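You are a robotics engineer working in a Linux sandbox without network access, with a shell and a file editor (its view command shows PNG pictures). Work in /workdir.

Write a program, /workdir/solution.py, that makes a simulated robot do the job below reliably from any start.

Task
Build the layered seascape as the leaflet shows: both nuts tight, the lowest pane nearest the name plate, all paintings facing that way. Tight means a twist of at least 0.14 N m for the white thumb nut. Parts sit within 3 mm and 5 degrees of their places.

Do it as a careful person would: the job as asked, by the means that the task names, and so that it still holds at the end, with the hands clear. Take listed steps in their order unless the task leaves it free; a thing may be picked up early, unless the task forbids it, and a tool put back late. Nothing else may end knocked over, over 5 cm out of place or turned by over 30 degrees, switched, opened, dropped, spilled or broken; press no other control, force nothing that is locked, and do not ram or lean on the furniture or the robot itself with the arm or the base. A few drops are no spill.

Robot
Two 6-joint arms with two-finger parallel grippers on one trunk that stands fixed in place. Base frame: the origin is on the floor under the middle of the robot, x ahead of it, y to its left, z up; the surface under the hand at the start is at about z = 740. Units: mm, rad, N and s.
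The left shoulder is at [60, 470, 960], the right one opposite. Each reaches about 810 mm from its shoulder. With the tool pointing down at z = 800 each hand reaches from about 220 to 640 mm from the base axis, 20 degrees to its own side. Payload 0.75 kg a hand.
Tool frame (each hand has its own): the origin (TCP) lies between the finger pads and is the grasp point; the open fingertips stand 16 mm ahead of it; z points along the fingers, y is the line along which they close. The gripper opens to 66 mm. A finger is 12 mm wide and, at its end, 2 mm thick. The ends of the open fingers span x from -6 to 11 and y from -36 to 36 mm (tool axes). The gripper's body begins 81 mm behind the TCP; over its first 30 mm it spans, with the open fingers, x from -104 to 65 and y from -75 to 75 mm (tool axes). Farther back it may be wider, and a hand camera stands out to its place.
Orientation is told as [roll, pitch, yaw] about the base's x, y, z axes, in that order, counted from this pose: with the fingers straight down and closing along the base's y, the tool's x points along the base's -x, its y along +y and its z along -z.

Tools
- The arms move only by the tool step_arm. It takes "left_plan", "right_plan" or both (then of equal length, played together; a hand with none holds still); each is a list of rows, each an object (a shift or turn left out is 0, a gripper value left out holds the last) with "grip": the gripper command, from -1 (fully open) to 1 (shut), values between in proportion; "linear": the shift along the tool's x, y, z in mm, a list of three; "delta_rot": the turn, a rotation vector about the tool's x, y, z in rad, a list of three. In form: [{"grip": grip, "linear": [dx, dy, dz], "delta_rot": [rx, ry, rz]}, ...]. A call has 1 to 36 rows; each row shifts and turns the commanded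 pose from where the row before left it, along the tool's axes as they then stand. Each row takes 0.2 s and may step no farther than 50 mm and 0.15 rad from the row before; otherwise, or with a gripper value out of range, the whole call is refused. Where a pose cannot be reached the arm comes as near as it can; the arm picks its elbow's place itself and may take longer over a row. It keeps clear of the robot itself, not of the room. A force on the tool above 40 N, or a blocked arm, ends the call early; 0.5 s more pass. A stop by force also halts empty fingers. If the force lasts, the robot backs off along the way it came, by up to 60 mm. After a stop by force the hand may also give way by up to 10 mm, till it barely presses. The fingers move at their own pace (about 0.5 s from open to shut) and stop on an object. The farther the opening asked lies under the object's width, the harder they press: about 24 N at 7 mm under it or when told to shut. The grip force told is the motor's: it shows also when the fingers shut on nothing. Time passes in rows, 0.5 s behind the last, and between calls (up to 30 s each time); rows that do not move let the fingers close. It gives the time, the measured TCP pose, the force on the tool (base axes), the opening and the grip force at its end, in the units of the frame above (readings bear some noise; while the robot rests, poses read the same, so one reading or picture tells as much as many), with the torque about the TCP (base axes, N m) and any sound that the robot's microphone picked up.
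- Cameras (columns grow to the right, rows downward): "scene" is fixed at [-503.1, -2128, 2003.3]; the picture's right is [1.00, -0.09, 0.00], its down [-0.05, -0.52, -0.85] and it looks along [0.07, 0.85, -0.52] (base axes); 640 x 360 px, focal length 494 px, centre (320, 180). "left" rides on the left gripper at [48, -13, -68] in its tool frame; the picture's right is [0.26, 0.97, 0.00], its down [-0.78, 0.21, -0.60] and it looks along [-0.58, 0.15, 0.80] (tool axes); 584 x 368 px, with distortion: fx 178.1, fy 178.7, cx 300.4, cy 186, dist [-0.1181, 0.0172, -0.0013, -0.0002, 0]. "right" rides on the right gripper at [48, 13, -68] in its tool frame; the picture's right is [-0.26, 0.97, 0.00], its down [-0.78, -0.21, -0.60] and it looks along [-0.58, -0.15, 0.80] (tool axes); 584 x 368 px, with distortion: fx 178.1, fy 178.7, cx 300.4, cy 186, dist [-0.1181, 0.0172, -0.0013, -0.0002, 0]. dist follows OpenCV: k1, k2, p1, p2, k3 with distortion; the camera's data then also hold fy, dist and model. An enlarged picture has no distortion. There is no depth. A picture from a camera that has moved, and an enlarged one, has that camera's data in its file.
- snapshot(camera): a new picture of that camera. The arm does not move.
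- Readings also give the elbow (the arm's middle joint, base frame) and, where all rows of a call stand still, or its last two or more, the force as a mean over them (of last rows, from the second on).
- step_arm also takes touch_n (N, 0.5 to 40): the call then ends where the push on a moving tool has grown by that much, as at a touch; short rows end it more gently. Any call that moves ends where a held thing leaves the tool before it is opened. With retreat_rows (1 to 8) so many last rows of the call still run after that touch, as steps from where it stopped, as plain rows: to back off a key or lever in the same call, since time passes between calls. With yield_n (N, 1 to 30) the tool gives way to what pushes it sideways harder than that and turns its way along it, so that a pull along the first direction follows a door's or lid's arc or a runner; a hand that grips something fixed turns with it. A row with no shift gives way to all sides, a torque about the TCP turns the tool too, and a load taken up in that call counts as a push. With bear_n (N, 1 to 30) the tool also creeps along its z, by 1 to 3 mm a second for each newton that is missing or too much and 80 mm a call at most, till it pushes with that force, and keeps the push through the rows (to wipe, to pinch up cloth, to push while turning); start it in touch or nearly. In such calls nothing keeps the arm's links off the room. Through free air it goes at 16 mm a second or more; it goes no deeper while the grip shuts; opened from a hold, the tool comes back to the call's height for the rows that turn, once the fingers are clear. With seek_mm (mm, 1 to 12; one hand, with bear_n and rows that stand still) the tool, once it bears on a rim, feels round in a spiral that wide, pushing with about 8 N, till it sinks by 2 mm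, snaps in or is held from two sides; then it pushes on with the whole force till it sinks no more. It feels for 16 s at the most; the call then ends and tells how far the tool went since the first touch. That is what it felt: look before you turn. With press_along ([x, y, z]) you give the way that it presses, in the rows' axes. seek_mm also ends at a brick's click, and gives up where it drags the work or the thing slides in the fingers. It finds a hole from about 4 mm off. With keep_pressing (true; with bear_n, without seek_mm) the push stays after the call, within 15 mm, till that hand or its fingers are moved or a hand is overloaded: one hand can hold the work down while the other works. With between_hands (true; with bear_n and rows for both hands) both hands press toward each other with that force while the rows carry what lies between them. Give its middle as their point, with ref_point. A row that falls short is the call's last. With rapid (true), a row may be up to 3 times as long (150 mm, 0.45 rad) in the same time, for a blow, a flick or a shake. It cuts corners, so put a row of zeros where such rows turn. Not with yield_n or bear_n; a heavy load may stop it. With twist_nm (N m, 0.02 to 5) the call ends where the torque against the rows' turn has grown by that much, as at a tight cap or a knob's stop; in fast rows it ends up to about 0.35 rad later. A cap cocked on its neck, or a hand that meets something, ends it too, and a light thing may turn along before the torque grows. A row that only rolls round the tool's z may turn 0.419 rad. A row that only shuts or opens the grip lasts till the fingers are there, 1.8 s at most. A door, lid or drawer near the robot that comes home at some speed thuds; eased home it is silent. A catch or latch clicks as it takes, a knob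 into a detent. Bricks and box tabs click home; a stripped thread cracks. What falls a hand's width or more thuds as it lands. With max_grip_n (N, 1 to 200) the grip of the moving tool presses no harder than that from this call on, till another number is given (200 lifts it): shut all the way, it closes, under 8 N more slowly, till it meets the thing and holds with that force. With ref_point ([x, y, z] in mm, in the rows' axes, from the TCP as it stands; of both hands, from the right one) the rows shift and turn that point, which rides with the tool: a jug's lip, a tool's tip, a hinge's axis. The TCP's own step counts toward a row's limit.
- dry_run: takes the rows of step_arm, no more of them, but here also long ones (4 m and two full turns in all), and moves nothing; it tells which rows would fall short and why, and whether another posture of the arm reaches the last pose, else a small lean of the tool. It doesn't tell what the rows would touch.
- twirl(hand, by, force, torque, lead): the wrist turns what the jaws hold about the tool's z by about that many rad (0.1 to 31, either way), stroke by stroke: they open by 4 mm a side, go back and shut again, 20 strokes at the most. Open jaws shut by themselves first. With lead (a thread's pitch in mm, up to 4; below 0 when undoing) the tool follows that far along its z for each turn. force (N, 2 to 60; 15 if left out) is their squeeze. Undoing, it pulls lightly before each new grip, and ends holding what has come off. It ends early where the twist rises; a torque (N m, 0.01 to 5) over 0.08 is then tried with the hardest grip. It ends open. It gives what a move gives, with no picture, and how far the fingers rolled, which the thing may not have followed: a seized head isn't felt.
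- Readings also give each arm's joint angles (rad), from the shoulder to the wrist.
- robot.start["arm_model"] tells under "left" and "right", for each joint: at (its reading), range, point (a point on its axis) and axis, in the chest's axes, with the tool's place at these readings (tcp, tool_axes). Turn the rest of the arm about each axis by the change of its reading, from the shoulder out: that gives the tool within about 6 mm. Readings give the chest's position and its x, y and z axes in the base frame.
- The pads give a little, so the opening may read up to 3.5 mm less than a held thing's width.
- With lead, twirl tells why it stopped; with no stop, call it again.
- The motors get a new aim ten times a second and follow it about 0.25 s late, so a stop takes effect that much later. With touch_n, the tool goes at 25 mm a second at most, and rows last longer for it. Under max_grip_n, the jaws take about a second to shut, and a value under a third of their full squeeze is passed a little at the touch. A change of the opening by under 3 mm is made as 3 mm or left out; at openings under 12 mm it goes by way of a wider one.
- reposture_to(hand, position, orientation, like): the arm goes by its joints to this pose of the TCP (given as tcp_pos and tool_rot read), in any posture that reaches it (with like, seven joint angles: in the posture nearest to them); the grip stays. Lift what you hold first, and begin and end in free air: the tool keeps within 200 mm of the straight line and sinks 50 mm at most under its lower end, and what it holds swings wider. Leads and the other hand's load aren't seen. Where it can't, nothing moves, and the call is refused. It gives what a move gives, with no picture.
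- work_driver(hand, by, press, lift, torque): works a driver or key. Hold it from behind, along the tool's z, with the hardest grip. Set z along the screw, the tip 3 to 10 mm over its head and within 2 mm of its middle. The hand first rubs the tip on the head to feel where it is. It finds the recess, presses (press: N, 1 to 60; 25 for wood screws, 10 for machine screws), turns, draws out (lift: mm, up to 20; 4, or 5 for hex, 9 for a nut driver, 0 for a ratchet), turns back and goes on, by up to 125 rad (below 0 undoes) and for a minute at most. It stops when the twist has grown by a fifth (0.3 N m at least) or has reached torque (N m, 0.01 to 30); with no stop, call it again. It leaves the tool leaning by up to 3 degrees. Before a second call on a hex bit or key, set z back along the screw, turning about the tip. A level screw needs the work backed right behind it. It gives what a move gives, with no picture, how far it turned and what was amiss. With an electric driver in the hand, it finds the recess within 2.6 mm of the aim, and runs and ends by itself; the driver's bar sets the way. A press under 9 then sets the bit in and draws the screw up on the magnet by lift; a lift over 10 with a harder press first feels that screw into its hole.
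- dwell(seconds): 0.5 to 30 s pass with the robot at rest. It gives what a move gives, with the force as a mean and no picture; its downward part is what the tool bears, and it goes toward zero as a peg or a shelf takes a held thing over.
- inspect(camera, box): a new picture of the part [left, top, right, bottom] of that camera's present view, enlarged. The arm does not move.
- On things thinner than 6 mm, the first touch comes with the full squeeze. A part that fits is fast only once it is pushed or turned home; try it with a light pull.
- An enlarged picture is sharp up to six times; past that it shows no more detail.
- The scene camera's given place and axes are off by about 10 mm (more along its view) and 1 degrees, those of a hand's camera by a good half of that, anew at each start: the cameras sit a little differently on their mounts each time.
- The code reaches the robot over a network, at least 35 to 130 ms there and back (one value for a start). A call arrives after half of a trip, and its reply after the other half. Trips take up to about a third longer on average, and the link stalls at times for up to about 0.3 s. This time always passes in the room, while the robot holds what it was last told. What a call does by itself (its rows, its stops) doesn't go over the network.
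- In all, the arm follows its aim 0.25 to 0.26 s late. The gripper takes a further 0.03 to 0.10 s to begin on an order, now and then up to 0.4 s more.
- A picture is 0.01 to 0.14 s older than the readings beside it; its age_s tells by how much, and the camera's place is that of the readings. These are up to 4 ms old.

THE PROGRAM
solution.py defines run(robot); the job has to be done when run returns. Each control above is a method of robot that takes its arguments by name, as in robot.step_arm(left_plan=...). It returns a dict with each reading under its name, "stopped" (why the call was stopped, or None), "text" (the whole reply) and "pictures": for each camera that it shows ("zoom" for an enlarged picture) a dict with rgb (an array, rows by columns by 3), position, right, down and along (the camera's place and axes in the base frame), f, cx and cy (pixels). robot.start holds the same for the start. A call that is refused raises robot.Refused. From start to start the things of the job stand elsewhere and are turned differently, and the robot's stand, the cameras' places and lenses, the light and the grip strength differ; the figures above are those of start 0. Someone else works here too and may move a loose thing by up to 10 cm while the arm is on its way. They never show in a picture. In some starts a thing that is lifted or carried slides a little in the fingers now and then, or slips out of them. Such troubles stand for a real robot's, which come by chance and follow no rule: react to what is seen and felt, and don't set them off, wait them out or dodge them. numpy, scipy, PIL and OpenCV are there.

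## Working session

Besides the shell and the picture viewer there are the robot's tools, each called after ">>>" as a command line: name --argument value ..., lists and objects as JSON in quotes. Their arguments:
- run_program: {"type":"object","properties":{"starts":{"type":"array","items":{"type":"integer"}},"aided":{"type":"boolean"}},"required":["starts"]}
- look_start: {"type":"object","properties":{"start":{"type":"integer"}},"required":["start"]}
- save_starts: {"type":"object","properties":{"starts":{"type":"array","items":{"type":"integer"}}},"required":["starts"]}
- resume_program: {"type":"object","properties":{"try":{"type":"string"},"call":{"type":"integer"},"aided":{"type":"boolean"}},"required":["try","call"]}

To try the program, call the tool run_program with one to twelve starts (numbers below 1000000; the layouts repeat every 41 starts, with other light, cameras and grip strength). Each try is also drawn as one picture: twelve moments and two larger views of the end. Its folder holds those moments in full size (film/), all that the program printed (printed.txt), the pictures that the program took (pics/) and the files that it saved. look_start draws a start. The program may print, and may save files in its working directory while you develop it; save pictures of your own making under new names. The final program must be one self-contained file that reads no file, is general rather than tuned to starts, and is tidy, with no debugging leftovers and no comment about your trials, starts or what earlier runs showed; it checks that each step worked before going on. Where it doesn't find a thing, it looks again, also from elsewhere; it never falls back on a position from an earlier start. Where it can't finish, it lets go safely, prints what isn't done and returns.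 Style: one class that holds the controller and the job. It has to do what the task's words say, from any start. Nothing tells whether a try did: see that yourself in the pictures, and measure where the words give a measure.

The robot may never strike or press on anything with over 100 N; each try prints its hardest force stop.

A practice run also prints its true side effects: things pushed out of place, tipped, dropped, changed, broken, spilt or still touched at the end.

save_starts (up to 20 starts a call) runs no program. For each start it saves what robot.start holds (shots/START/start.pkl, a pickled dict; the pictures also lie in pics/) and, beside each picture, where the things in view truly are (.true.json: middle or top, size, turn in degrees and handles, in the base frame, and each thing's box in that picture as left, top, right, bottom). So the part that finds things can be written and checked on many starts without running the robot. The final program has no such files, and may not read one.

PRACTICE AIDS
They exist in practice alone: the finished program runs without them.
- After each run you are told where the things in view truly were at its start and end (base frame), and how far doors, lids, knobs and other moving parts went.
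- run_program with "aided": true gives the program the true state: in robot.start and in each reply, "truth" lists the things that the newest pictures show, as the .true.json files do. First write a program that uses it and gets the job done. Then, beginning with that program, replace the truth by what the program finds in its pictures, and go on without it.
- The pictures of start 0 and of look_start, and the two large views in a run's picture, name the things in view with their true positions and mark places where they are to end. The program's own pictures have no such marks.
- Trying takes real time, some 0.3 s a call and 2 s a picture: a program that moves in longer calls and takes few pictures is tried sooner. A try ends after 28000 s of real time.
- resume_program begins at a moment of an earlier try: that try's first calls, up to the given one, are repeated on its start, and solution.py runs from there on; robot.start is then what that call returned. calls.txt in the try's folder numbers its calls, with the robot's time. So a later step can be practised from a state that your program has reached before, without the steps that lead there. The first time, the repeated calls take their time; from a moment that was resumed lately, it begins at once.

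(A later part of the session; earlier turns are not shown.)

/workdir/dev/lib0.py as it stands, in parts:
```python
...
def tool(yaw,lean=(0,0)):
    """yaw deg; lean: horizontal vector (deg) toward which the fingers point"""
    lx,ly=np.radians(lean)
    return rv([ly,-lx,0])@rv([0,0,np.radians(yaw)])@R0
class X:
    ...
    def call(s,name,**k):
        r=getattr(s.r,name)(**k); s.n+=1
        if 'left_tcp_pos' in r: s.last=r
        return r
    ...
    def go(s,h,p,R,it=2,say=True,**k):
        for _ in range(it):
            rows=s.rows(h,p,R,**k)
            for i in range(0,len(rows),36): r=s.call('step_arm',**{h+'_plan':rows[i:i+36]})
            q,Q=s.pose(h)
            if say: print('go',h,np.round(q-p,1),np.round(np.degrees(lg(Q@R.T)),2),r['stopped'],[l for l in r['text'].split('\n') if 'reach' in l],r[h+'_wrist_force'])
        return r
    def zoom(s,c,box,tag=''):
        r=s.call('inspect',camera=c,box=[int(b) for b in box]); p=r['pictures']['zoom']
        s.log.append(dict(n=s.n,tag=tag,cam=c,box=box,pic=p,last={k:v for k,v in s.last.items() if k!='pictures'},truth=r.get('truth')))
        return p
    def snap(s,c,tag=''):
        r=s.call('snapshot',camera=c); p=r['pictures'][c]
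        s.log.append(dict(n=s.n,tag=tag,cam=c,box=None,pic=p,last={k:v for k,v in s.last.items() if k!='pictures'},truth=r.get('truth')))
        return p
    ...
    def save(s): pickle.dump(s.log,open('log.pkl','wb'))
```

View /workdir/pics/m.png

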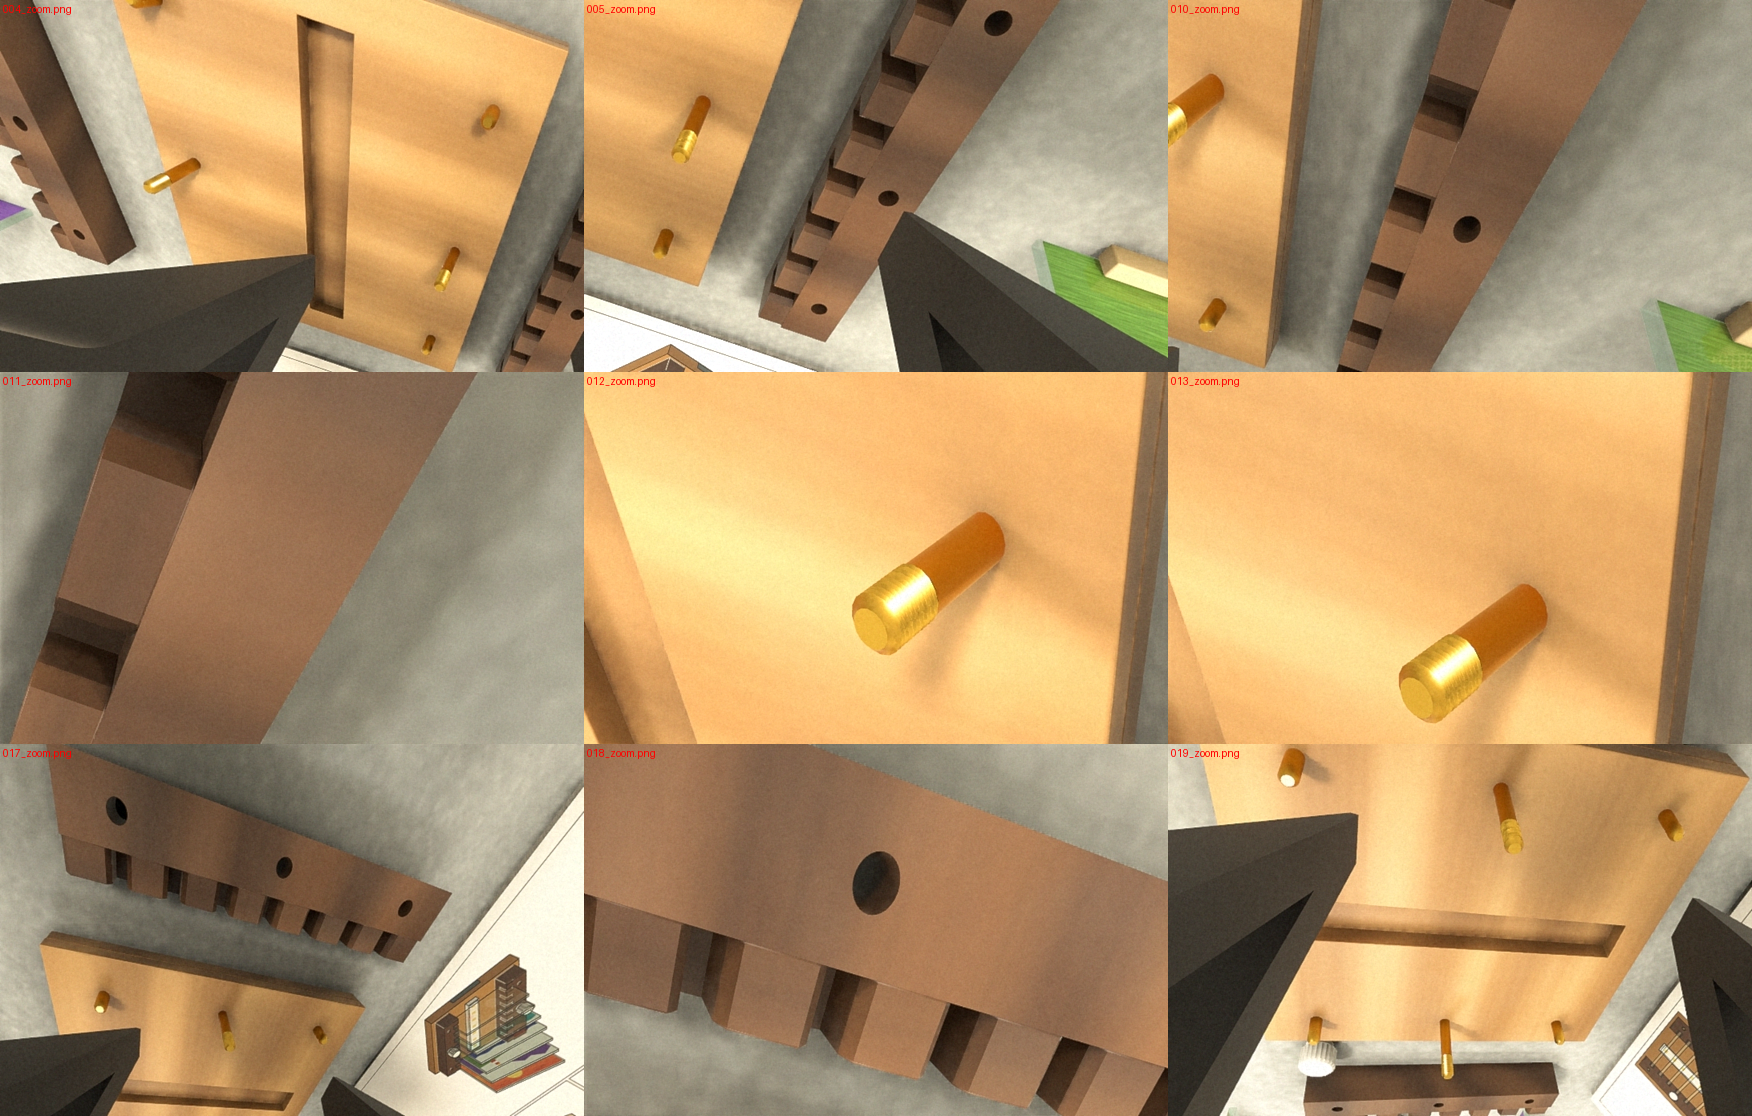

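```bash
cd /workdir; python3 - <<'E'
import json,pickle,numpy as np,cv2
from collections import Counter
names=Counter()
for s in range(40):
    T={}
    for c in ('scene','left','right'):
        for t in json.load(open(f'shots/{s}/pics/000_{c}.true.json'))['things']:
            T[(t['name'],tuple(t['centre']))]=t
    for k,t in T.items():
        names[k[0]]+=1
        if any(w in k[0] for w in('pane','nut','rail','bar','base')) and (t.get('tilt',9)>2 or (t['foot_top_z'][0]!=750)): print(s,t)
print(names)
ims=[]
for s in [2,3,5,8,9,12,14,17,18,20,23,24,29,31,35,37,38,39,6,28]:
    d=pickle.load(open(f'shots/{s}/start.pkl','rb'))
    im=d['pictures']['left']['rgb'][40:300,60:520][::-1,::-1].copy(); cv2.putText(im,str(s),(5,20),0,.7,(255,0,0),2); ims.append(im)
M=np.vstack([np.hstack(ims[i:i+4]) for i in range(0,20,4)])
cv2.imwrite('pics/m3.png',M[...,::-1])
E
```

```text
12 {'name': 'panel frame', 'centre': [710.0, 770.0, 747.0], 'size': [226.0, 214.0, 15.0], 'yaw': -90.0, 'tilt': 0, 'foot_top_z': [740.0, 755.0]}
29 {'name': 'white thumb nut', 'centre': [456.0, 372.0, 749.0], 'size': [20.0, 20.0, 18.0], 'yaw': 35.0, 'tilt': 0, 'foot_top_z': [740.0, 758.0], 'box': [528, 105, 544, 112]}
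38 {'name': 'white thumb nut', 'centre': [386.0, 379.0, 750.0], 'size': [20.0, 20.0, 18.0], 'yaw': 3.0, 'tilt': 90, 'foot_top_z': [737.0, 762.0]}
Counter({'notched rail': 80, 'white thumb nut': 77, 'seascape base': 40, 'light bar': 40, 'sand pane': 40, 'surf pane': 40, 'wave pane': 40, 'boat pane': 40, 'lighthouse pane': 40, 'hill pane': 40, 'sunset pane': 40, 'seascape board': 37, 'seascape leaflet': 23, 'teal t-shirt': 9, 'green glass block': 1, 'blue glass block': 1, 'panel frame': 1})
```

View /workdir/pics/m3.png

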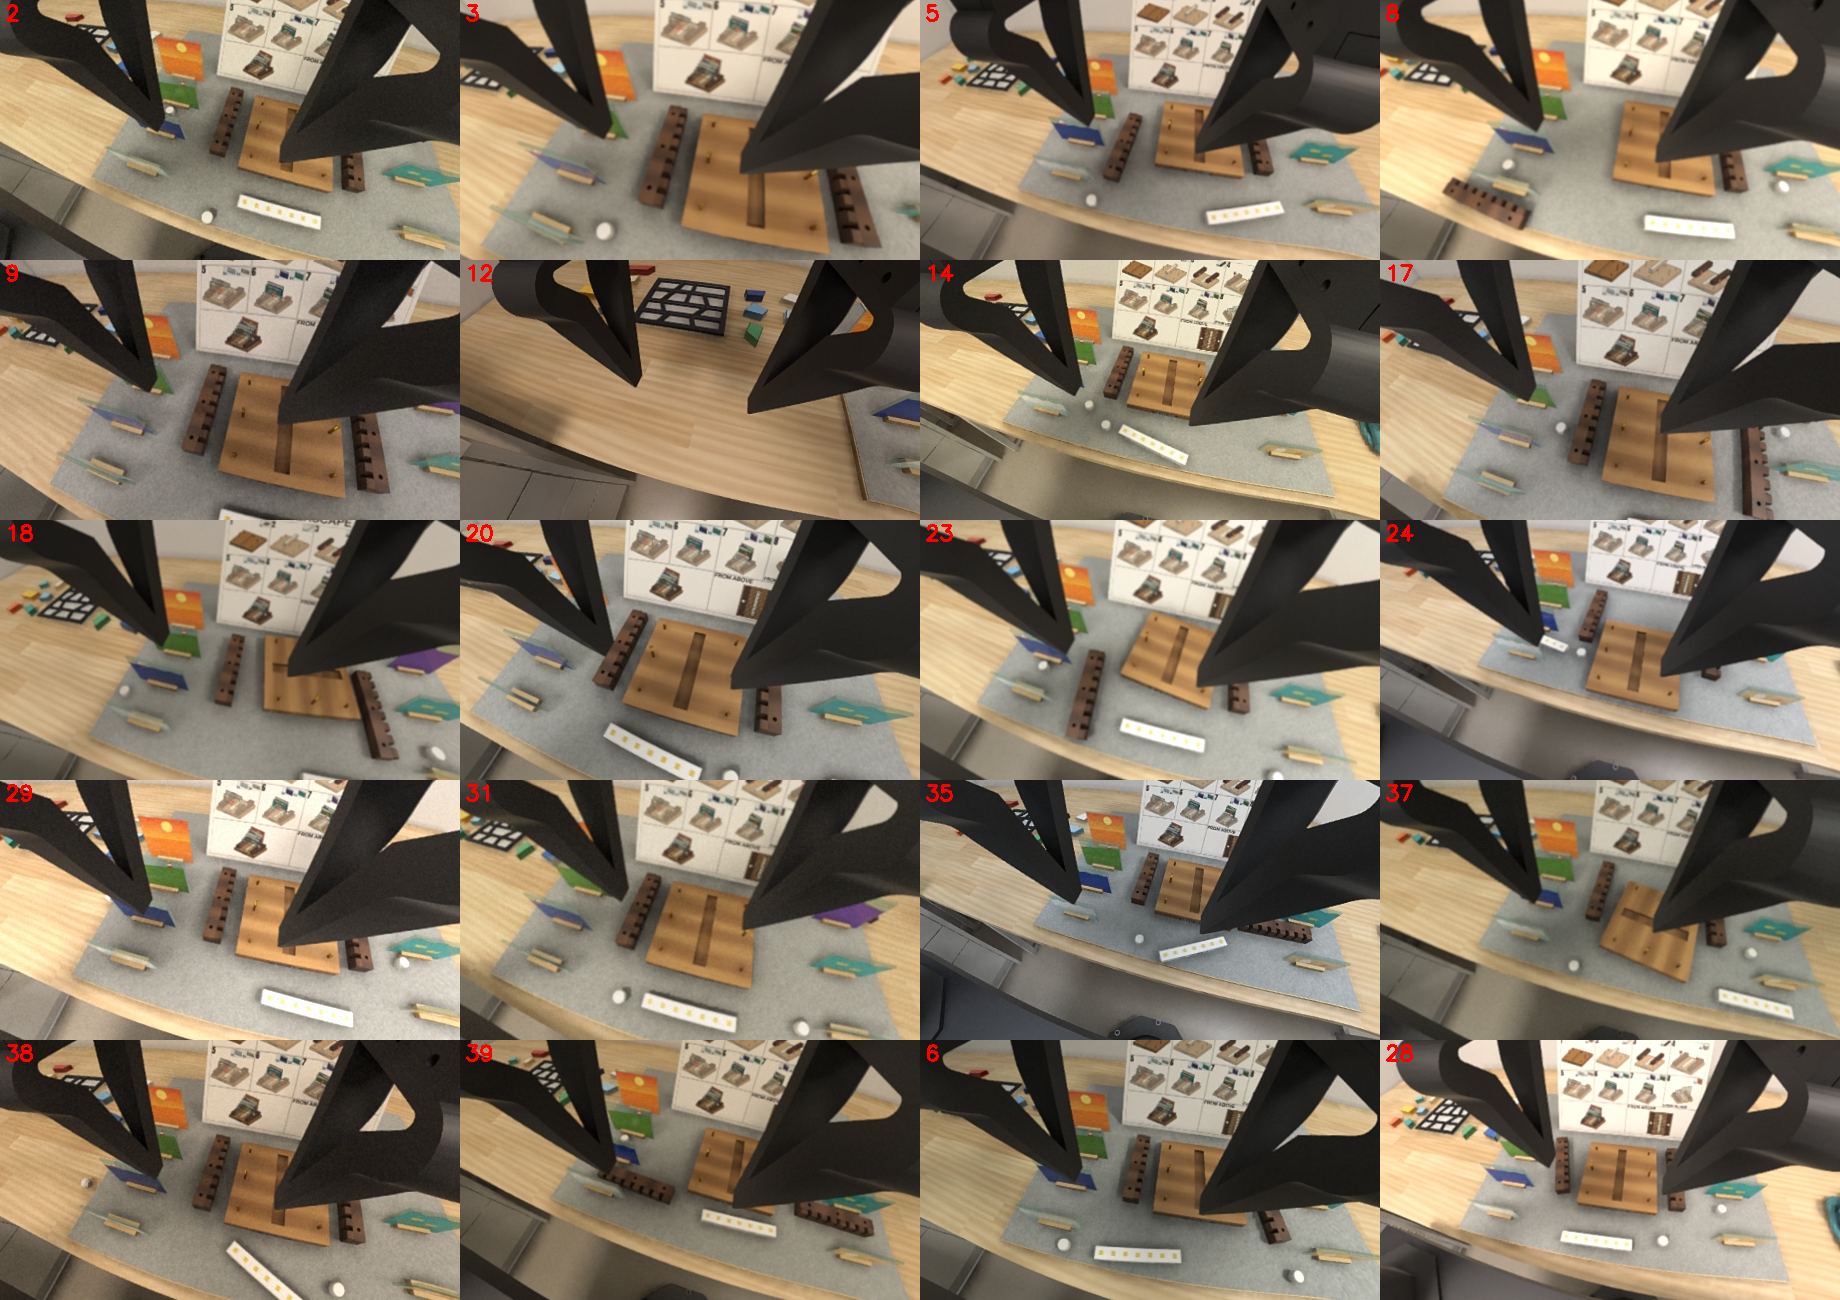

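```bash
cd /workdir; cat > dev/e3.py <<'E'
def run(robot):
    x=X(robot); rng=np.random.default_rng(1)
    B=[t for t in robot.start['truth'] if t['name']=='seascape base'][0]['centre']
    try:
        for h,sg in (('left',1),('right',-1)):
            o='right' if h=='left' else 'left'
            x.go(o,[250,-sg*380,1020],tool(0),it=1,say=False)
            S=np.array([60,470*sg,960.])
            n=0
            while n<22:
                yaw=rng.uniform(-110,110); lean=(rng.uniform(-5,30),-sg*rng.uniform(-5,30))
                R=tool(yaw,lean); d=rng.uniform(110,260)
                v=R@np.array([-np.sin(.25),0,np.cos(.25)])
                c=np.array([B[0],B[1],768])+rng.normal(0,15,3)*[1,1,0]-d*v
                p=c-R@np.array([48,-13*sg,-68])
                w=p-200*R[:,2]
                if np.linalg.norm(w-S)>590 or p[2]<850 or p[0]>560 or abs(p[1]-B[1])>170 and p[2]<920: continue
                n+=1
                x.go(h,p,R,it=1,say=False); x.snap(h,'a')
                if n%4==0:
                    for w_ in ([0,0,.15],[0,0,-.15]):
                        x.call('step_arm',**{h+'_plan':[{'delta_rot':w_,'linear':[0,w_[2]*100,0]},{},{},{'delta_rot':[-a for a in w_],'linear':[0,-w_[2]*100,0]}]}); x.snap(h,'b')
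            for g in (-1,0,1):
                x.call('step_arm',**{h+'_plan':[{'grip':g}]}); x.snap(h,'f'); x.zoom(h,[200,100,400,226],'f')
            x.call('step_arm',**{h+'_plan':[{'grip':-1}]})
    finally: x.save()
E
cat dev/lib0.py dev/e3.py > solution.py
```

```text
(no output)
```

>>> run_program --starts '[0,19,30]' --aided true

```text
start 0: the program ran to its end; ended at 154 s after 150 calls; force stops 0; side effects: none; picture: runs/008_start0/film.png
truly, at the start (base frame, mm): seascape base middle [535.0, 30.0, 778.0], turned -90.0 degrees; light bar middle [388.0, 13.0, 758.0], turned 10.0 degrees; notched rail middle [545.0, 169.0, 763.0], turned 90.0 degrees; notched rail middle [544.0, -144.0, 763.0], turned 91.0 degrees; sand pane middle [405.0, -245.0, 775.0], turned -90.0 degrees; surf pane middle [390.0, 305.0, 781.0], turned -90.0 degrees; wave pane middle [515.0, -245.0, 787.0], turned -90.0 degrees; boat pane middle [475.0, 305.0, 793.0], turned -90.0 degrees; lighthouse pane middle [560.0, 305.0, 799.0], turned -90.0 degrees; hill pane middle [630.0, -265.0, 805.0], turned -90.0 degrees; sunset pane middle [652.0, 325.0, 811.0], turned -90.0 degrees; white thumb nut middle [466.0, -101.0, 759.0], turned 167.0 degrees; white thumb nut middle [422.0, 285.0, 759.0], turned -178.0 degrees; seascape board middle [605.0, 30.0, 751.0], turned -90.0 degrees
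truly, at the end (base frame, mm): seascape base middle [535.0, 30.0, 778.0], turned -90.0 degrees; light bar middle [388.0, 13.0, 758.0], turned 10.0 degrees; notched rail middle [545.0, 169.0, 763.0], turned 90.0 degrees; notched rail middle [544.0, -144.0, 763.0], turned 91.0 degrees; sand pane middle [405.0, -245.0, 775.0], turned -90.0 degrees; wave pane middle [515.0, -245.0, 787.0], turned -90.0 degrees; boat pane middle [475.0, 305.0, 793.0], turned -90.0 degrees; lighthouse pane middle [560.0, 305.0, 799.0], turned -90.0 degrees; hill pane middle [630.0, -265.0, 805.0], turned -90.0 degrees; sunset pane middle [652.0, 325.0, 811.0], turned -90.0 degrees; white thumb nut middle [466.0, -101.0, 759.0], turned 167.0 degrees; seascape board middle [605.0, 30.0, 751.0], turned -90.0 degrees; seascape leaflet middle [777.0, 30.0, 883.0], turned -90.0 degrees

start 19: the program ran to its end; ended at 171 s after 150 calls; force stops 0; side effects: none; picture: runs/008_start19/film.png
truly, at the start (base frame, mm): seascape base middle [485.0, -20.0, 778.0], turned -90.0 degrees; light bar middle [313.0, -47.0, 758.0], turned 4.0 degrees; notched rail middle [495.0, 119.0, 763.0], turned 90.0 degrees; notched rail middle [495.0, -159.0, 763.0], turned -90.0 degrees; sand pane middle [355.0, -295.0, 775.0], turned -90.0 degrees; surf pane middle [340.0, 255.0, 781.0], turned -90.0 degrees; wave pane middle [465.0, -295.0, 787.0], turned -90.0 degrees; boat pane middle [425.0, 255.0, 793.0], turned -90.0 degrees; lighthouse pane middle [510.0, 255.0, 799.0], turned -90.0 degrees; hill pane middle [580.0, -315.0, 805.0], turned -90.0 degrees; sunset pane middle [603.0, 275.0, 811.0], turned -90.0 degrees; white thumb nut middle [417.0, 356.0, 759.0],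 turned -9.0 degrees; seascape board middle [555.0, -20.0, 751.0], turned -90.0 degrees; seascape leaflet middle [727.0, -20.0, 883.0], turned -90.0 degrees; teal t-shirt middle [473.0, -670.0, 770.0], its own corners (two of the hem, then the upper outer ends) [[396.0, -649.0, 742.0], [462.0, -699.0, 745.0], [461.0, -756.0, 741.0], [418.0, -581.0, 741.0]], the middle of its top edge [572.0, -695.0, 749.0], 18% lying open
truly, at the end (base frame, mm): seascape base middle [485.0, -20.0, 778.0], turned -90.0 degrees; light bar middle [313.0, -47.0, 758.0], turned 4.0 degrees; notched rail middle [495.0, 119.0, 763.0], turned 90.0 degrees; notched rail middle [495.0, -159.0, 763.0], turned -90.0 degrees; sand pane middle [355.0, -295.0, 775.0], turned -90.0 degrees; wave pane middle [465.0, -295.0, 787.0], turned -90.0 degrees; boat pane middle [425.0, 255.0, 793.0], turned -90.0 degrees; lighthouse pane middle [510.0, 255.0, 799.0], turned -90.0 degrees; sunset pane middle [603.0, 275.0, 811.0], turned -90.0 degrees; white thumb nut middle [417.0, 356.0, 759.0], turned -9.0 degrees; seascape board middle [555.0, -20.0, 751.0], turned -90.0 degrees; seascape leaflet middle [727.0, -20.0, 883.0], turned -90.0 degrees; blue glass block middle [575.0, 428.0, 751.0], turned 75.0 degrees

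start 30: the program ran to its end; ended at 157 s after 150 calls; force stops 0; side effects: none; picture: runs/008_start30/film.png
truly, at the start (base frame, mm): seascape base middle [435.0, -20.0, 778.0], turned -90.0 degrees; light bar middle [307.0, -62.0, 758.0], turned -173.0 degrees; notched rail middle [445.0, 119.0, 763.0], turned 90.0 degrees; notched rail middle [445.0, -159.0, 763.0], turned -90.0 degrees; sand pane middle [305.0, -295.0, 775.0], turned -90.0 degrees; surf pane middle [290.0, 255.0, 781.0], turned -90.0 degrees; wave pane middle [415.0, -295.0, 787.0], turned -90.0 degrees; boat pane middle [375.0, 255.0, 793.0], turned -90.0 degrees; lighthouse pane middle [460.0, 255.0, 799.0], turned -90.0 degrees; hill pane middle [530.0, -315.0, 805.0], turned -90.0 degrees; sunset pane middle [552.0, 275.0, 811.0], turned -90.0 degrees; white thumb nut middle [271.0, 172.0, 759.0], turned -92.0 degrees; white thumb nut middle [401.0, 322.0, 759.0], turned -5.0 degrees; seascape board middle [505.0, -20.0, 751.0], turned -90.0 degrees; seascape leaflet middle [677.0, -20.0, 883.0], turned -90.0 degrees
truly, at the end (base frame, mm): seascape base middle [435.0, -20.0, 778.0], turned -90.0 degrees; light bar middle [307.0, -62.0, 758.0], turned -173.0 degrees; notched rail middle [445.0, 119.0, 763.0], turned 90.0 degrees; notched rail middle [445.0, -159.0, 763.0], turned -90.0 degrees; sand pane middle [305.0, -295.0, 775.0], turned -90.0 degrees; surf pane middle [290.0, 255.0, 781.0], turned -90.0 degrees; wave pane middle [415.0, -295.0, 787.0], turned -90.0 degrees; boat pane middle [375.0, 255.0, 793.0], turned -90.0 degrees; lighthouse pane middle [460.0, 255.0, 799.0], turned -90.0 degrees; hill pane middle [530.0, -315.0, 805.0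], turned -90.0 degrees; sunset pane middle [552.0, 275.0, 811.0], turned -90.0 degrees; seascape board middle [505.0, -20.0, 751.0], turned -90.0 degrees; seascape leaflet middle [677.0, -20.0, 883.0], turned -90.0 degrees; blue glass block middle [525.0, 428.0, 751.0], turned 75.0 degrees; green glass block middle [522.0, 543.0, 751.0], turned -15.0 degrees
```

```bash
ls /workdir/runs
```

```text
002_start1
004_start0
005_start0
006_start0
007_start0
008_start0
008_start19
008_start30
```

```bash
cd /workdir; cat > dev/v0.py <<'E'
import numpy as np, cv2, pickle
from scipy.spatial import ConvexHull
from scipy.spatial.transform import Rotation as Rot
R0=np.diag([-1.,1,-1])
def rv(v): return cv2.Rodrigues(np.asarray(v,float))[0]
def lg(R): return Rot.from_matrix(R).as_rotvec()
def rpy(a): return Rot.from_euler('xyz',a).as_matrix()@R0
def T(R=np.eye(3),p=(0,0,0)):
    M=np.eye(4); M[:3,:3]=R; M[:3,3]=p; return M
inv=np.linalg.inv
def ap(M,P): return np.asarray(P,float)@M[:3,:3].T+M[:3,3]
def flat(x,y,yaw,z=750): return T(rv([0,0,yaw]),(x,y,z))
def box(x0,x1,y0,y1,z0,z1): return np.array([[x,y,z] for x in(x0,x1) for y in(y0,y1) for z in(z0,z1)],float)
def rod(x,y,rings,n=16):
    a=np.arange(n)*2*np.pi/n
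    return np.array([[x+r*np.cos(t),y+r*np.sin(t),z] for r,z in rings for t in a])
def ring(x,y,z,r,n=16): return rod(x,y,[(r,z)],n)
class Shape:
    def __init__(s,solids,marks=(),step=3.0):
        s.planes=[];E=[]
        for k,V in enumerate(solids):
            h=ConvexHull(V); eq=h.equations
            s.planes.append(eq[np.unique(np.round(eq,4)+0.,axis=0,return_index=True)[1]])
            for i,(tri,nb) in enumerate(zip(h.simplices,h.neighbors)):
                for m,j in enumerate(nb):
                    if j>i and eq[i,:3]@eq[j,:3]<.9999:
                        a,b=V[np.delete(tri,m)]; E+=s.samples(a,b,eq[i,:3],eq[j,:3],step,k)
        E=np.array(E)
        u=E[:,6:9]; v=np.cross(E[:,3:6],u); a=(np.arange(24)+.37)*np.pi/12
        probe=E[:,None,:3]+.15*(np.cos(a)[:,None]*u[:,None]+np.sin(a)[:,None]*v[:,None])
        own=np.zeros(probe.shape[:2],bool); full=own.copy()
        for k,pl in enumerate(s.planes):
            ins=(probe@pl[:,:3].T+pl[:,3]<1e-6).all(2); full|=ins; own|=ins&(E[:,12]==k)[:,None]
        f=full.sum(1); joined=f>own.sum(1)
        keep=~joined|((f!=12)&(f<23))
        E[joined,12]=-1
        E=list(E[keep])
        for poly,n in marks:
            for a,b in zip(poly,np.roll(poly,-1,0)): E+=s.samples(a,b,n,n,step,-2)
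        E=np.array(E); s.p,s.t,s.n1,s.n2,s.kind=E[:,:3],E[:,3:6],E[:,6:9],E[:,9:12],E[:,12]
        s.soft=((s.n1*s.n2).sum(1)>.9)&(s.kind>=0)
    @staticmethod
    def samples(a,b,n1,n2,step,k):
        L=np.linalg.norm(b-a); n=max(1,int(round(L/step)))
        return [np.r_[a+(b-a)*(i+.5)/n,(b-a)/L,n1,n2,k] for i in range(n)]
    def hides(s,eye,P,gap=.4):
        d=P-eye; L=np.linalg.norm(d,axis=1); d=d/L[:,None]; out=np.zeros(len(P),bool)
        for pl in s.planes:
            num=-(pl[:,:3]@eye+pl[:,3]+.05); den=d@pl[:,:3].T
            t=num/np.where(np.abs(den)<1e-9,1e-9,den)
            t0=np.where(den<0,t,0).max(1); t1=np.minimum(np.where(den>=0,t,1e9).min(1),L-gap)
            out|=t0<t1
        return out
    def visible(s,eye):
        d=eye-s.p; a=(d*s.n1).sum(1)>0; b=(d*s.n2).sum(1)>0
        ok=np.where(s.soft,a!=b,a|b|(s.kind==-1)); i=np.flatnonzero(ok)
        return i[~s.hides(eye,s.p[i])]
class View:
    def __init__(s,pic):
        s.rgb=pic['rgb']; s.img=np.log(s.rgb.astype(np.float32)+25); s.h,s.w=s.rgb.shape[:2]
        s.f=np.array([pic['f'],pic.get('fy',pic['f'])]); s.c=np.array([pic['cx'],pic['cy']])-.5
        s.k=np.array(pic.get('dist',[0]*5),float)
        s.T=T(Rot.from_matrix(np.array([pic['right'],pic['down'],pic['along']]).T).as_matrix(),pic['position'])
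    def px(s,C):
        x=C[...,:2]/np.maximum(C[...,2:],1e-3); r=np.minimum((x*x).sum(-1,keepdims=True),25); k1,k2,p1,p2,k3=s.k
        a,b=x[...,:1],x[...,1:]
        x=x*(1+r*(k1+r*(k2+r*k3)))+np.concatenate([2*p1*a*b+p2*(r+2*a*a),p1*(r+2*b*b)+2*p2*a*b],-1)
        return x*s.f+s.c
    def at(s,img,u): return cv2.remap(img,u[...,0].astype(np.float32),u[...,1].astype(np.float32),cv2.INTER_LINEAR,borderMode=cv2.BORDER_REPLICATE)
    def search(s,u,n,R):
        o=np.arange(-R-1,R+1.01,.5); t=n[:,::-1]*[1,-1]
        pr=sum(s.at(s.img,u[:,None]+o[:,None]*n[:,None]+k*t[:,None]) for k in(-1.,0,1.))/3
        g=np.linalg.norm(pr[:,3:]-pr[:,:-3],axis=2)/1.5; o=o[3:]-.75
        m=g[:,1:-1]; pk=(m>g[:,:-2])&(m>=g[:,2:])&(m>.04)
        off=o[1:-1]+.25*(g[:,:-2]-g[:,2:])/np.minimum(g[:,:-2]-2*m+g[:,2:],-1e-6)
        return off,np.where(pk,m,0)
def dark(view):
    c=cv2.GaussianBlur(view.rgb,(0,0),1.5).astype(np.float32); m=((c.max(2)<105)&(c[...,0]<1.22*c[...,2]+4)).astype(np.uint8)
    m=cv2.morphologyEx(m,cv2.MORPH_OPEN,np.ones((7,7),np.uint8)); return cv2.dilate(m,np.ones((9,9),np.uint8))
def matches(view,shape,M,R,mask=None):
    i=shape.visible(inv(M)[:3,3]); C=ap(M,shape.p[i]); u=view.px(C); d=view.px(C+.5*shape.t[i]@M[:3,:3].T)-u
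    ok=(C[:,2]>15)&(u>3).all(1)&(u<[view.w-4,view.h-4]).all(1)
    if mask is not None: ok&=view.at(mask,u[:,None])[:,0]==0
    i,u,d=i[ok],u[ok],d[ok]; n=d[:,::-1]*[1,-1]/np.linalg.norm(d,axis=1)[:,None]
    if len(i)==0: return None
    off,g=view.search(u,n,R)
    w=np.minimum(g,.25)**.7*np.exp(-.5*(off/(.6*R))**2); j=w.argmax(1); r=np.arange(len(i))
    return i,u,n,off[r,j],g[r,j]
def fit(view,shape,M,Rs=(24,16,12,8,6,4,3,2,2),sig=(.1,.1,.1,30,30,30),mask=None):
    M0=M; x=np.zeros(6); mv=lambda x:M0@T(rv(x[:3]),x[3:]); W=np.diag(1/np.square(sig))
    for R in Rs:
        m=matches(view,shape,mv(x),R,mask)
        if m is None: return M0,0,None
        i,u,n,off,g=m; P=shape.p[i]; q=u+off[:,None]*n
        for _ in range(3):
            f=lambda x:((view.px(ap(mv(x),P))-q)*n).sum(1); r=f(x)
            J=np.stack([(f(x+e)-r)/e.sum() for e in np.diag([1e-4]*3+[1e-2]*3)],1)
            s=.25*R; w=(g>0)/(1+(r/s)**2)**2/(s*s*8)
            H=J.T@(J*w[:,None])+W; x=x-np.linalg.solve(H,J.T@(w*r)+W@x)
    return mv(x),np.mean((g>0)&(np.abs(r)<1)),(i,q,n,r,g,H)
def draw(view,items,scale=2):
    im=cv2.resize(view.rgb,None,fx=scale,fy=scale,interpolation=cv2.INTER_CUBIC)
    for shape,M in items:
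        i=shape.visible(inv(M)[:3,3]); C=ap(M,shape.p[i]); u=(view.px(C[C[:,2]>5])+.5)*scale-.5
        for a in u:
            if abs(a).max()<5000: cv2.circle(im,tuple(int(round(v*4)) for v in a),4,(0,255,255),-1,cv2.LINE_AA,2)
    return im
def sheet(ims,name,cols=3):
    h=max(i.shape[0] for i in ims);w=max(i.shape[1] for i in ims)
    ims=[np.pad(i,((0,h-i.shape[0]),(0,w-i.shape[1]),(0,0))) for i in ims]; ims+=[ims[0]*0]*(-len(ims)%cols)
    cv2.imwrite(name,np.vstack([np.hstack(ims[i:i+cols]) for i in range(0,len(ims),cols)])[...,::-1])
def base_shape(H=16,cl=76,cw=12,cd=8,px=60,py=70,pr=3,ph=14,sr=3,top=56,sx=0,cx=0,step=3.0):
    S=[box(-92,92,-92,92,0,H-cd),box(-92,92,cw,92,H-cd,H),box(-92,92,-92,-cw,H-cd,H),box(cl+cx,92,-cw,cw,H-cd,H),box(-92,-cl+cx,-cw,cw,H-cd,H)]
    for y in(-py,py):
        S.append(rod(sx,y,[(sr,H),(sr,top-1.2),(sr-1,top)]))
        for x in(-px,px): S.append(rod(x+sx,y,[(pr,H),(pr,H+ph-1.2),(pr-1,H+ph)]))
    return Shape(S,step=step)
E
cat > dev/t1.py <<'E'
from v0 import *
L=pickle.load(open('../runs/007_start0/log.pkl','rb')); S=base_shape(); B=flat(535,30,0); ims=[]
for e in L:
    if e['n'] and e['cam']!='scene':
        v=View(e['pic']); M=inv(v.T)@B
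        if matches(v,S,M,3) is None: continue
        mk=dark(v); M2,q,_=fit(v,S,M,mask=mk); E=B@inv(M2)
        print(e['n'],e['cam'],round(q,2),np.round(E[:3,3]-v.T[:3,3],1),np.round(np.degrees(lg(E[:3,:3]@v.T[:3,:3].T)),2))
        if e['n'] in (3,4,18,28): ims.append(draw(v,[(S,M2)],1.5))
sheet(ims,'../pics/m.png',2)
E
cd dev; python3 t1.py
```

```text
3 left 0.69 [-3.  -2.  -6.7] [ 0.1  -2.12 -0.34]
4 left 0.48 [-3.1 -1.2 -7.7] [-0.11 -2.19 -0.3 ]
5 left 0.61 [-2.  -3.5 10.3] [ 0.33  0.57 -0.23]
8 left 0.71 [-5.5 -2.8 -4.4] [ 0.38 -2.11 -0.51]
9 left 0.68 [  4.1 -12.9  13.4] [ 5.89  2.52 -1.64]
11 left 0.34 [-3.5 -1.1 -2.6] [ 0.62 -2.15 -0.7 ]
12 left 0.29 [-1.3  0.2 -1.7] [ 0.2  -0.9  -1.01]
15 left 0.74 [-1.4 -1.7 -5. ] [ 0.07 -1.54 -0.39]
16 left 0.7 [-2.2 -1.2 -5.9] [-0.24 -1.7  -0.3 ]
18 left 0.53 [-1.6 -2.4 -4.7] [ 0.26 -1.5  -0.35]
28 right 0.51 [9.  7.7 4.8] [-3.16  3.71  0.23]
29 right 0.45 [ 0.6  0.3 -2.4] [-1.15 -0.06  0.99]
30 right 0.85 [ -3.   10.  -11.9] [-2.25 -2.85  0.58]
31 right 0.89 [ 1.2 -1.5  0.3] [0.   0.16 0.75]
32 right 0.59 [-3.1  5.  -4.1] [-2.55 -1.64  0.38]
```

View /workdir/pics/m.png

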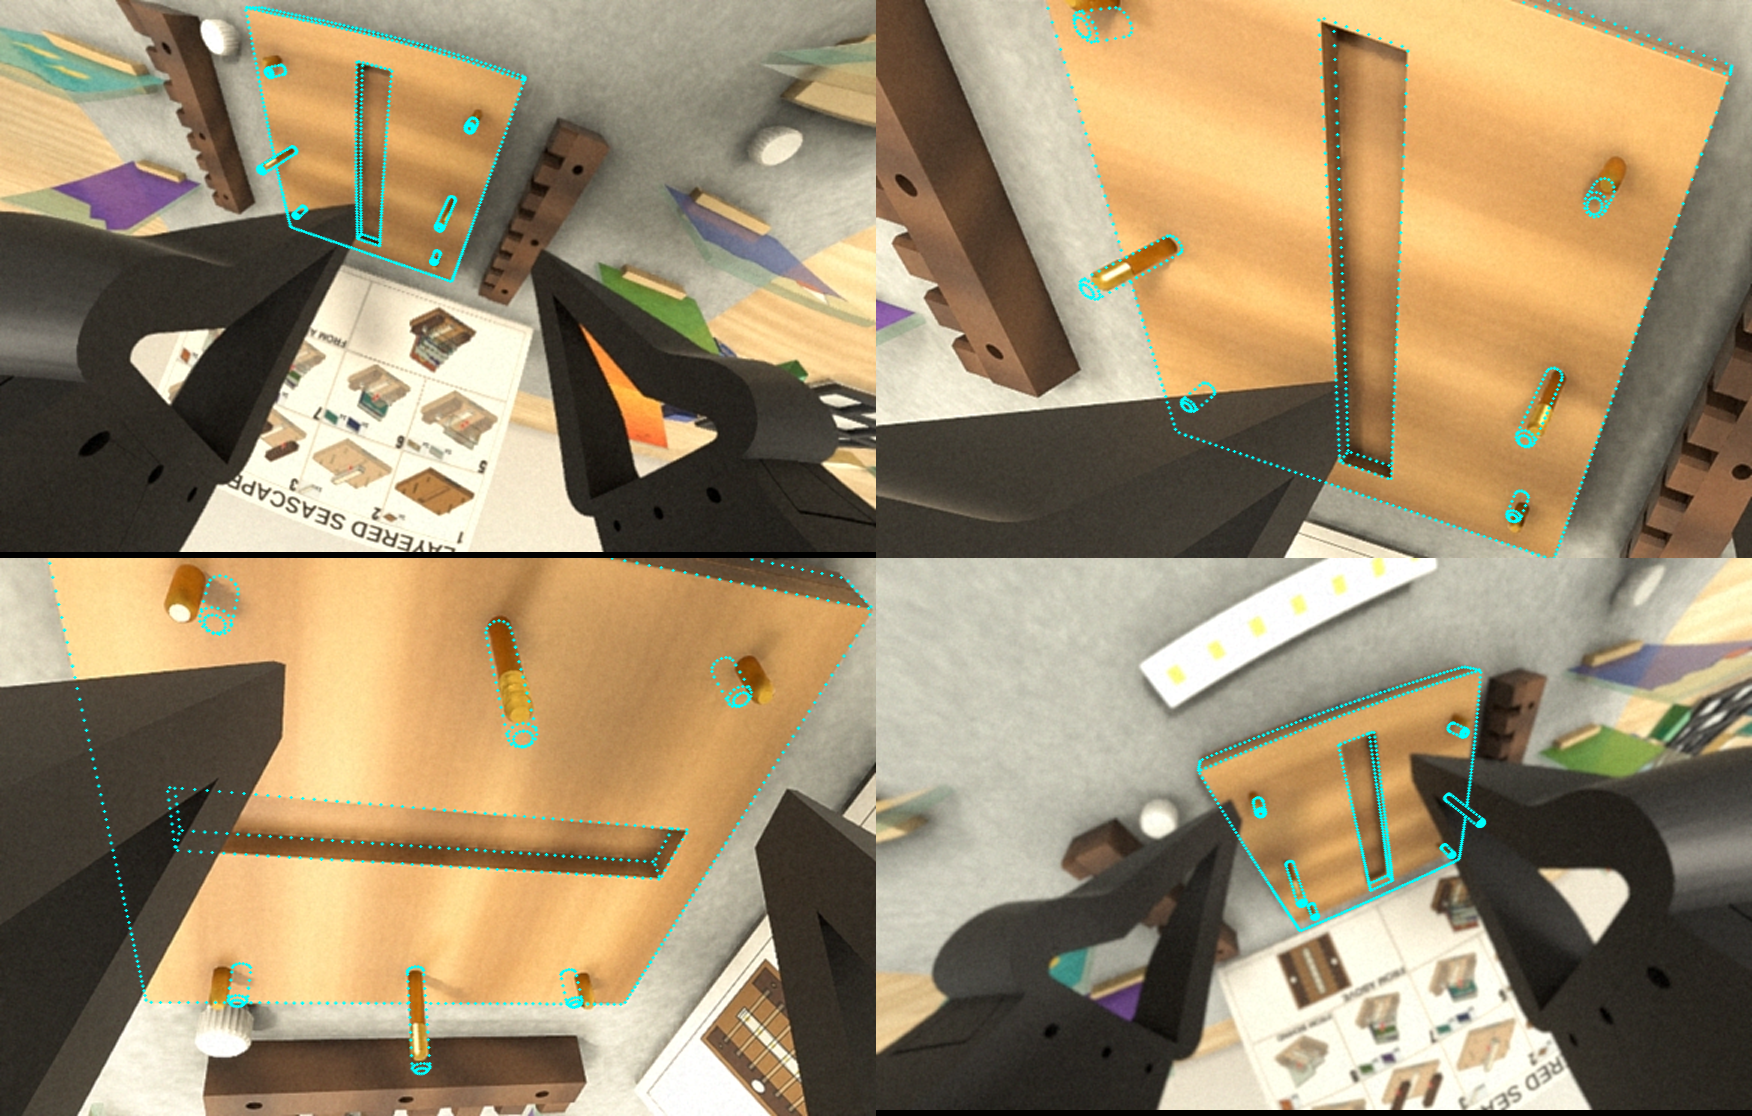

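```bash
cd /workdir/dev; cat > t2.py <<'E'
from v0 import *
import sys
L=pickle.load(open('../runs/007_start0/log.pkl','rb')); B=flat(535,30,0)
par=dict(H=18,cl=76,cw=12,cd=8,px=66,py=70,pr=3,ph=14,sr=3,top=56,sx=0,cx=0)
V=[]
for e in L:
    if e['n'] in (3,4,8,15,16,18,28,29):
        v=View(e['pic']); v.mk=dark(v); v.M,q,_=fit(v,base_shape(**par),inv(v.T)@B,mask=v.mk); v.n=e['n']; V.append(v)
def score(S):
    t=0
    for v in V:
        i,u,n,off,g=matches(v,S,v.M,3,v.mk); t+=np.sum(np.minimum(g,.15)*np.exp(-.5*(off/1.0)**2))/len(i)
    return t
for it,st in enumerate((1,.5,.25)):
    for k in par:
        if k=='top': continue
        c=[par[k]+d*st for d in(-2,-1,0,1,2)]; sc=[score(base_shape(**{**par,k:a},step=2)) for a in c]; par[k]=c[int(np.argmax(sc))]
    S=base_shape(**par,step=2)
    for v in V: v.M,q,_=fit(v,S,v.M,Rs=(6,4,3,2,2),mask=v.mk)
    print(par,score(S),flush=True)
for v in V:
    E=B@inv(v.M); print(v.n,np.round(E[:3,3]-v.T[:3,3],1),np.round(np.degrees(lg(E[:3,:3]@v.T[:3,:3].T)),2))
sheet([draw(v,[(S,v.M)],1.5) for v in V if v.n in(4,18)],'../pics/m.png',2)
pickle.dump({v.n:B@inv(v.M) for v in V},open('cams007.pkl','wb'))
E
time python3 t2.py
```

```text
{'H': 18, 'cl': 75, 'cw': 12, 'cd': 8, 'px': 66, 'py': 71, 'pr': 3, 'ph': 13, 'sr': 1, 'top': 56, 'sx': 0, 'cx': 0} 0.8302441268374536
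{'H': 18.0, 'cl': 75.5, 'cw': 11.5, 'cd': 8.0, 'px': 66.0, 'py': 71.0, 'pr': 3.0, 'ph': 13.5, 'sr': 1.0, 'top': 56, 'sx': 0.0, 'cx': 0.0} 0.875354991579542
{'H': 18.0, 'cl': 75.5, 'cw': 11.5, 'cd': 8.25, 'px': 66.0, 'py': 71.25, 'pr': 2.75, 'ph': 14.0, 'sr': 1.0, 'top': 56, 'sx': 0.0, 'cx': 0.0} 0.8933408177554903
3 [-3.  -2.1 -4.7] [ 0.14 -2.11 -0.34]
4 [-3.5 -2.1 -5.2] [ 0.11 -2.21 -0.35]
8 [-7.2 -3.3 -3.4] [ 0.42 -2.57 -0.24]
15 [-2.  -2.1 -3.1] [ 0.16 -1.67 -0.3 ]
16 [-1.  -1.9 -2.9] [ 0.14 -1.42 -0.43]
18 [-1.6 -2.5 -2.9] [ 0.26 -1.55 -0.36]
28 [9.9 2.8 4.5] [-1.74  3.72  0.72]
29 [ 0.4  2.3 -1.7] [-1.72 -0.35  0.79]
real	0m35.566s
user	0m33.490s
sys	0m1.935s
```

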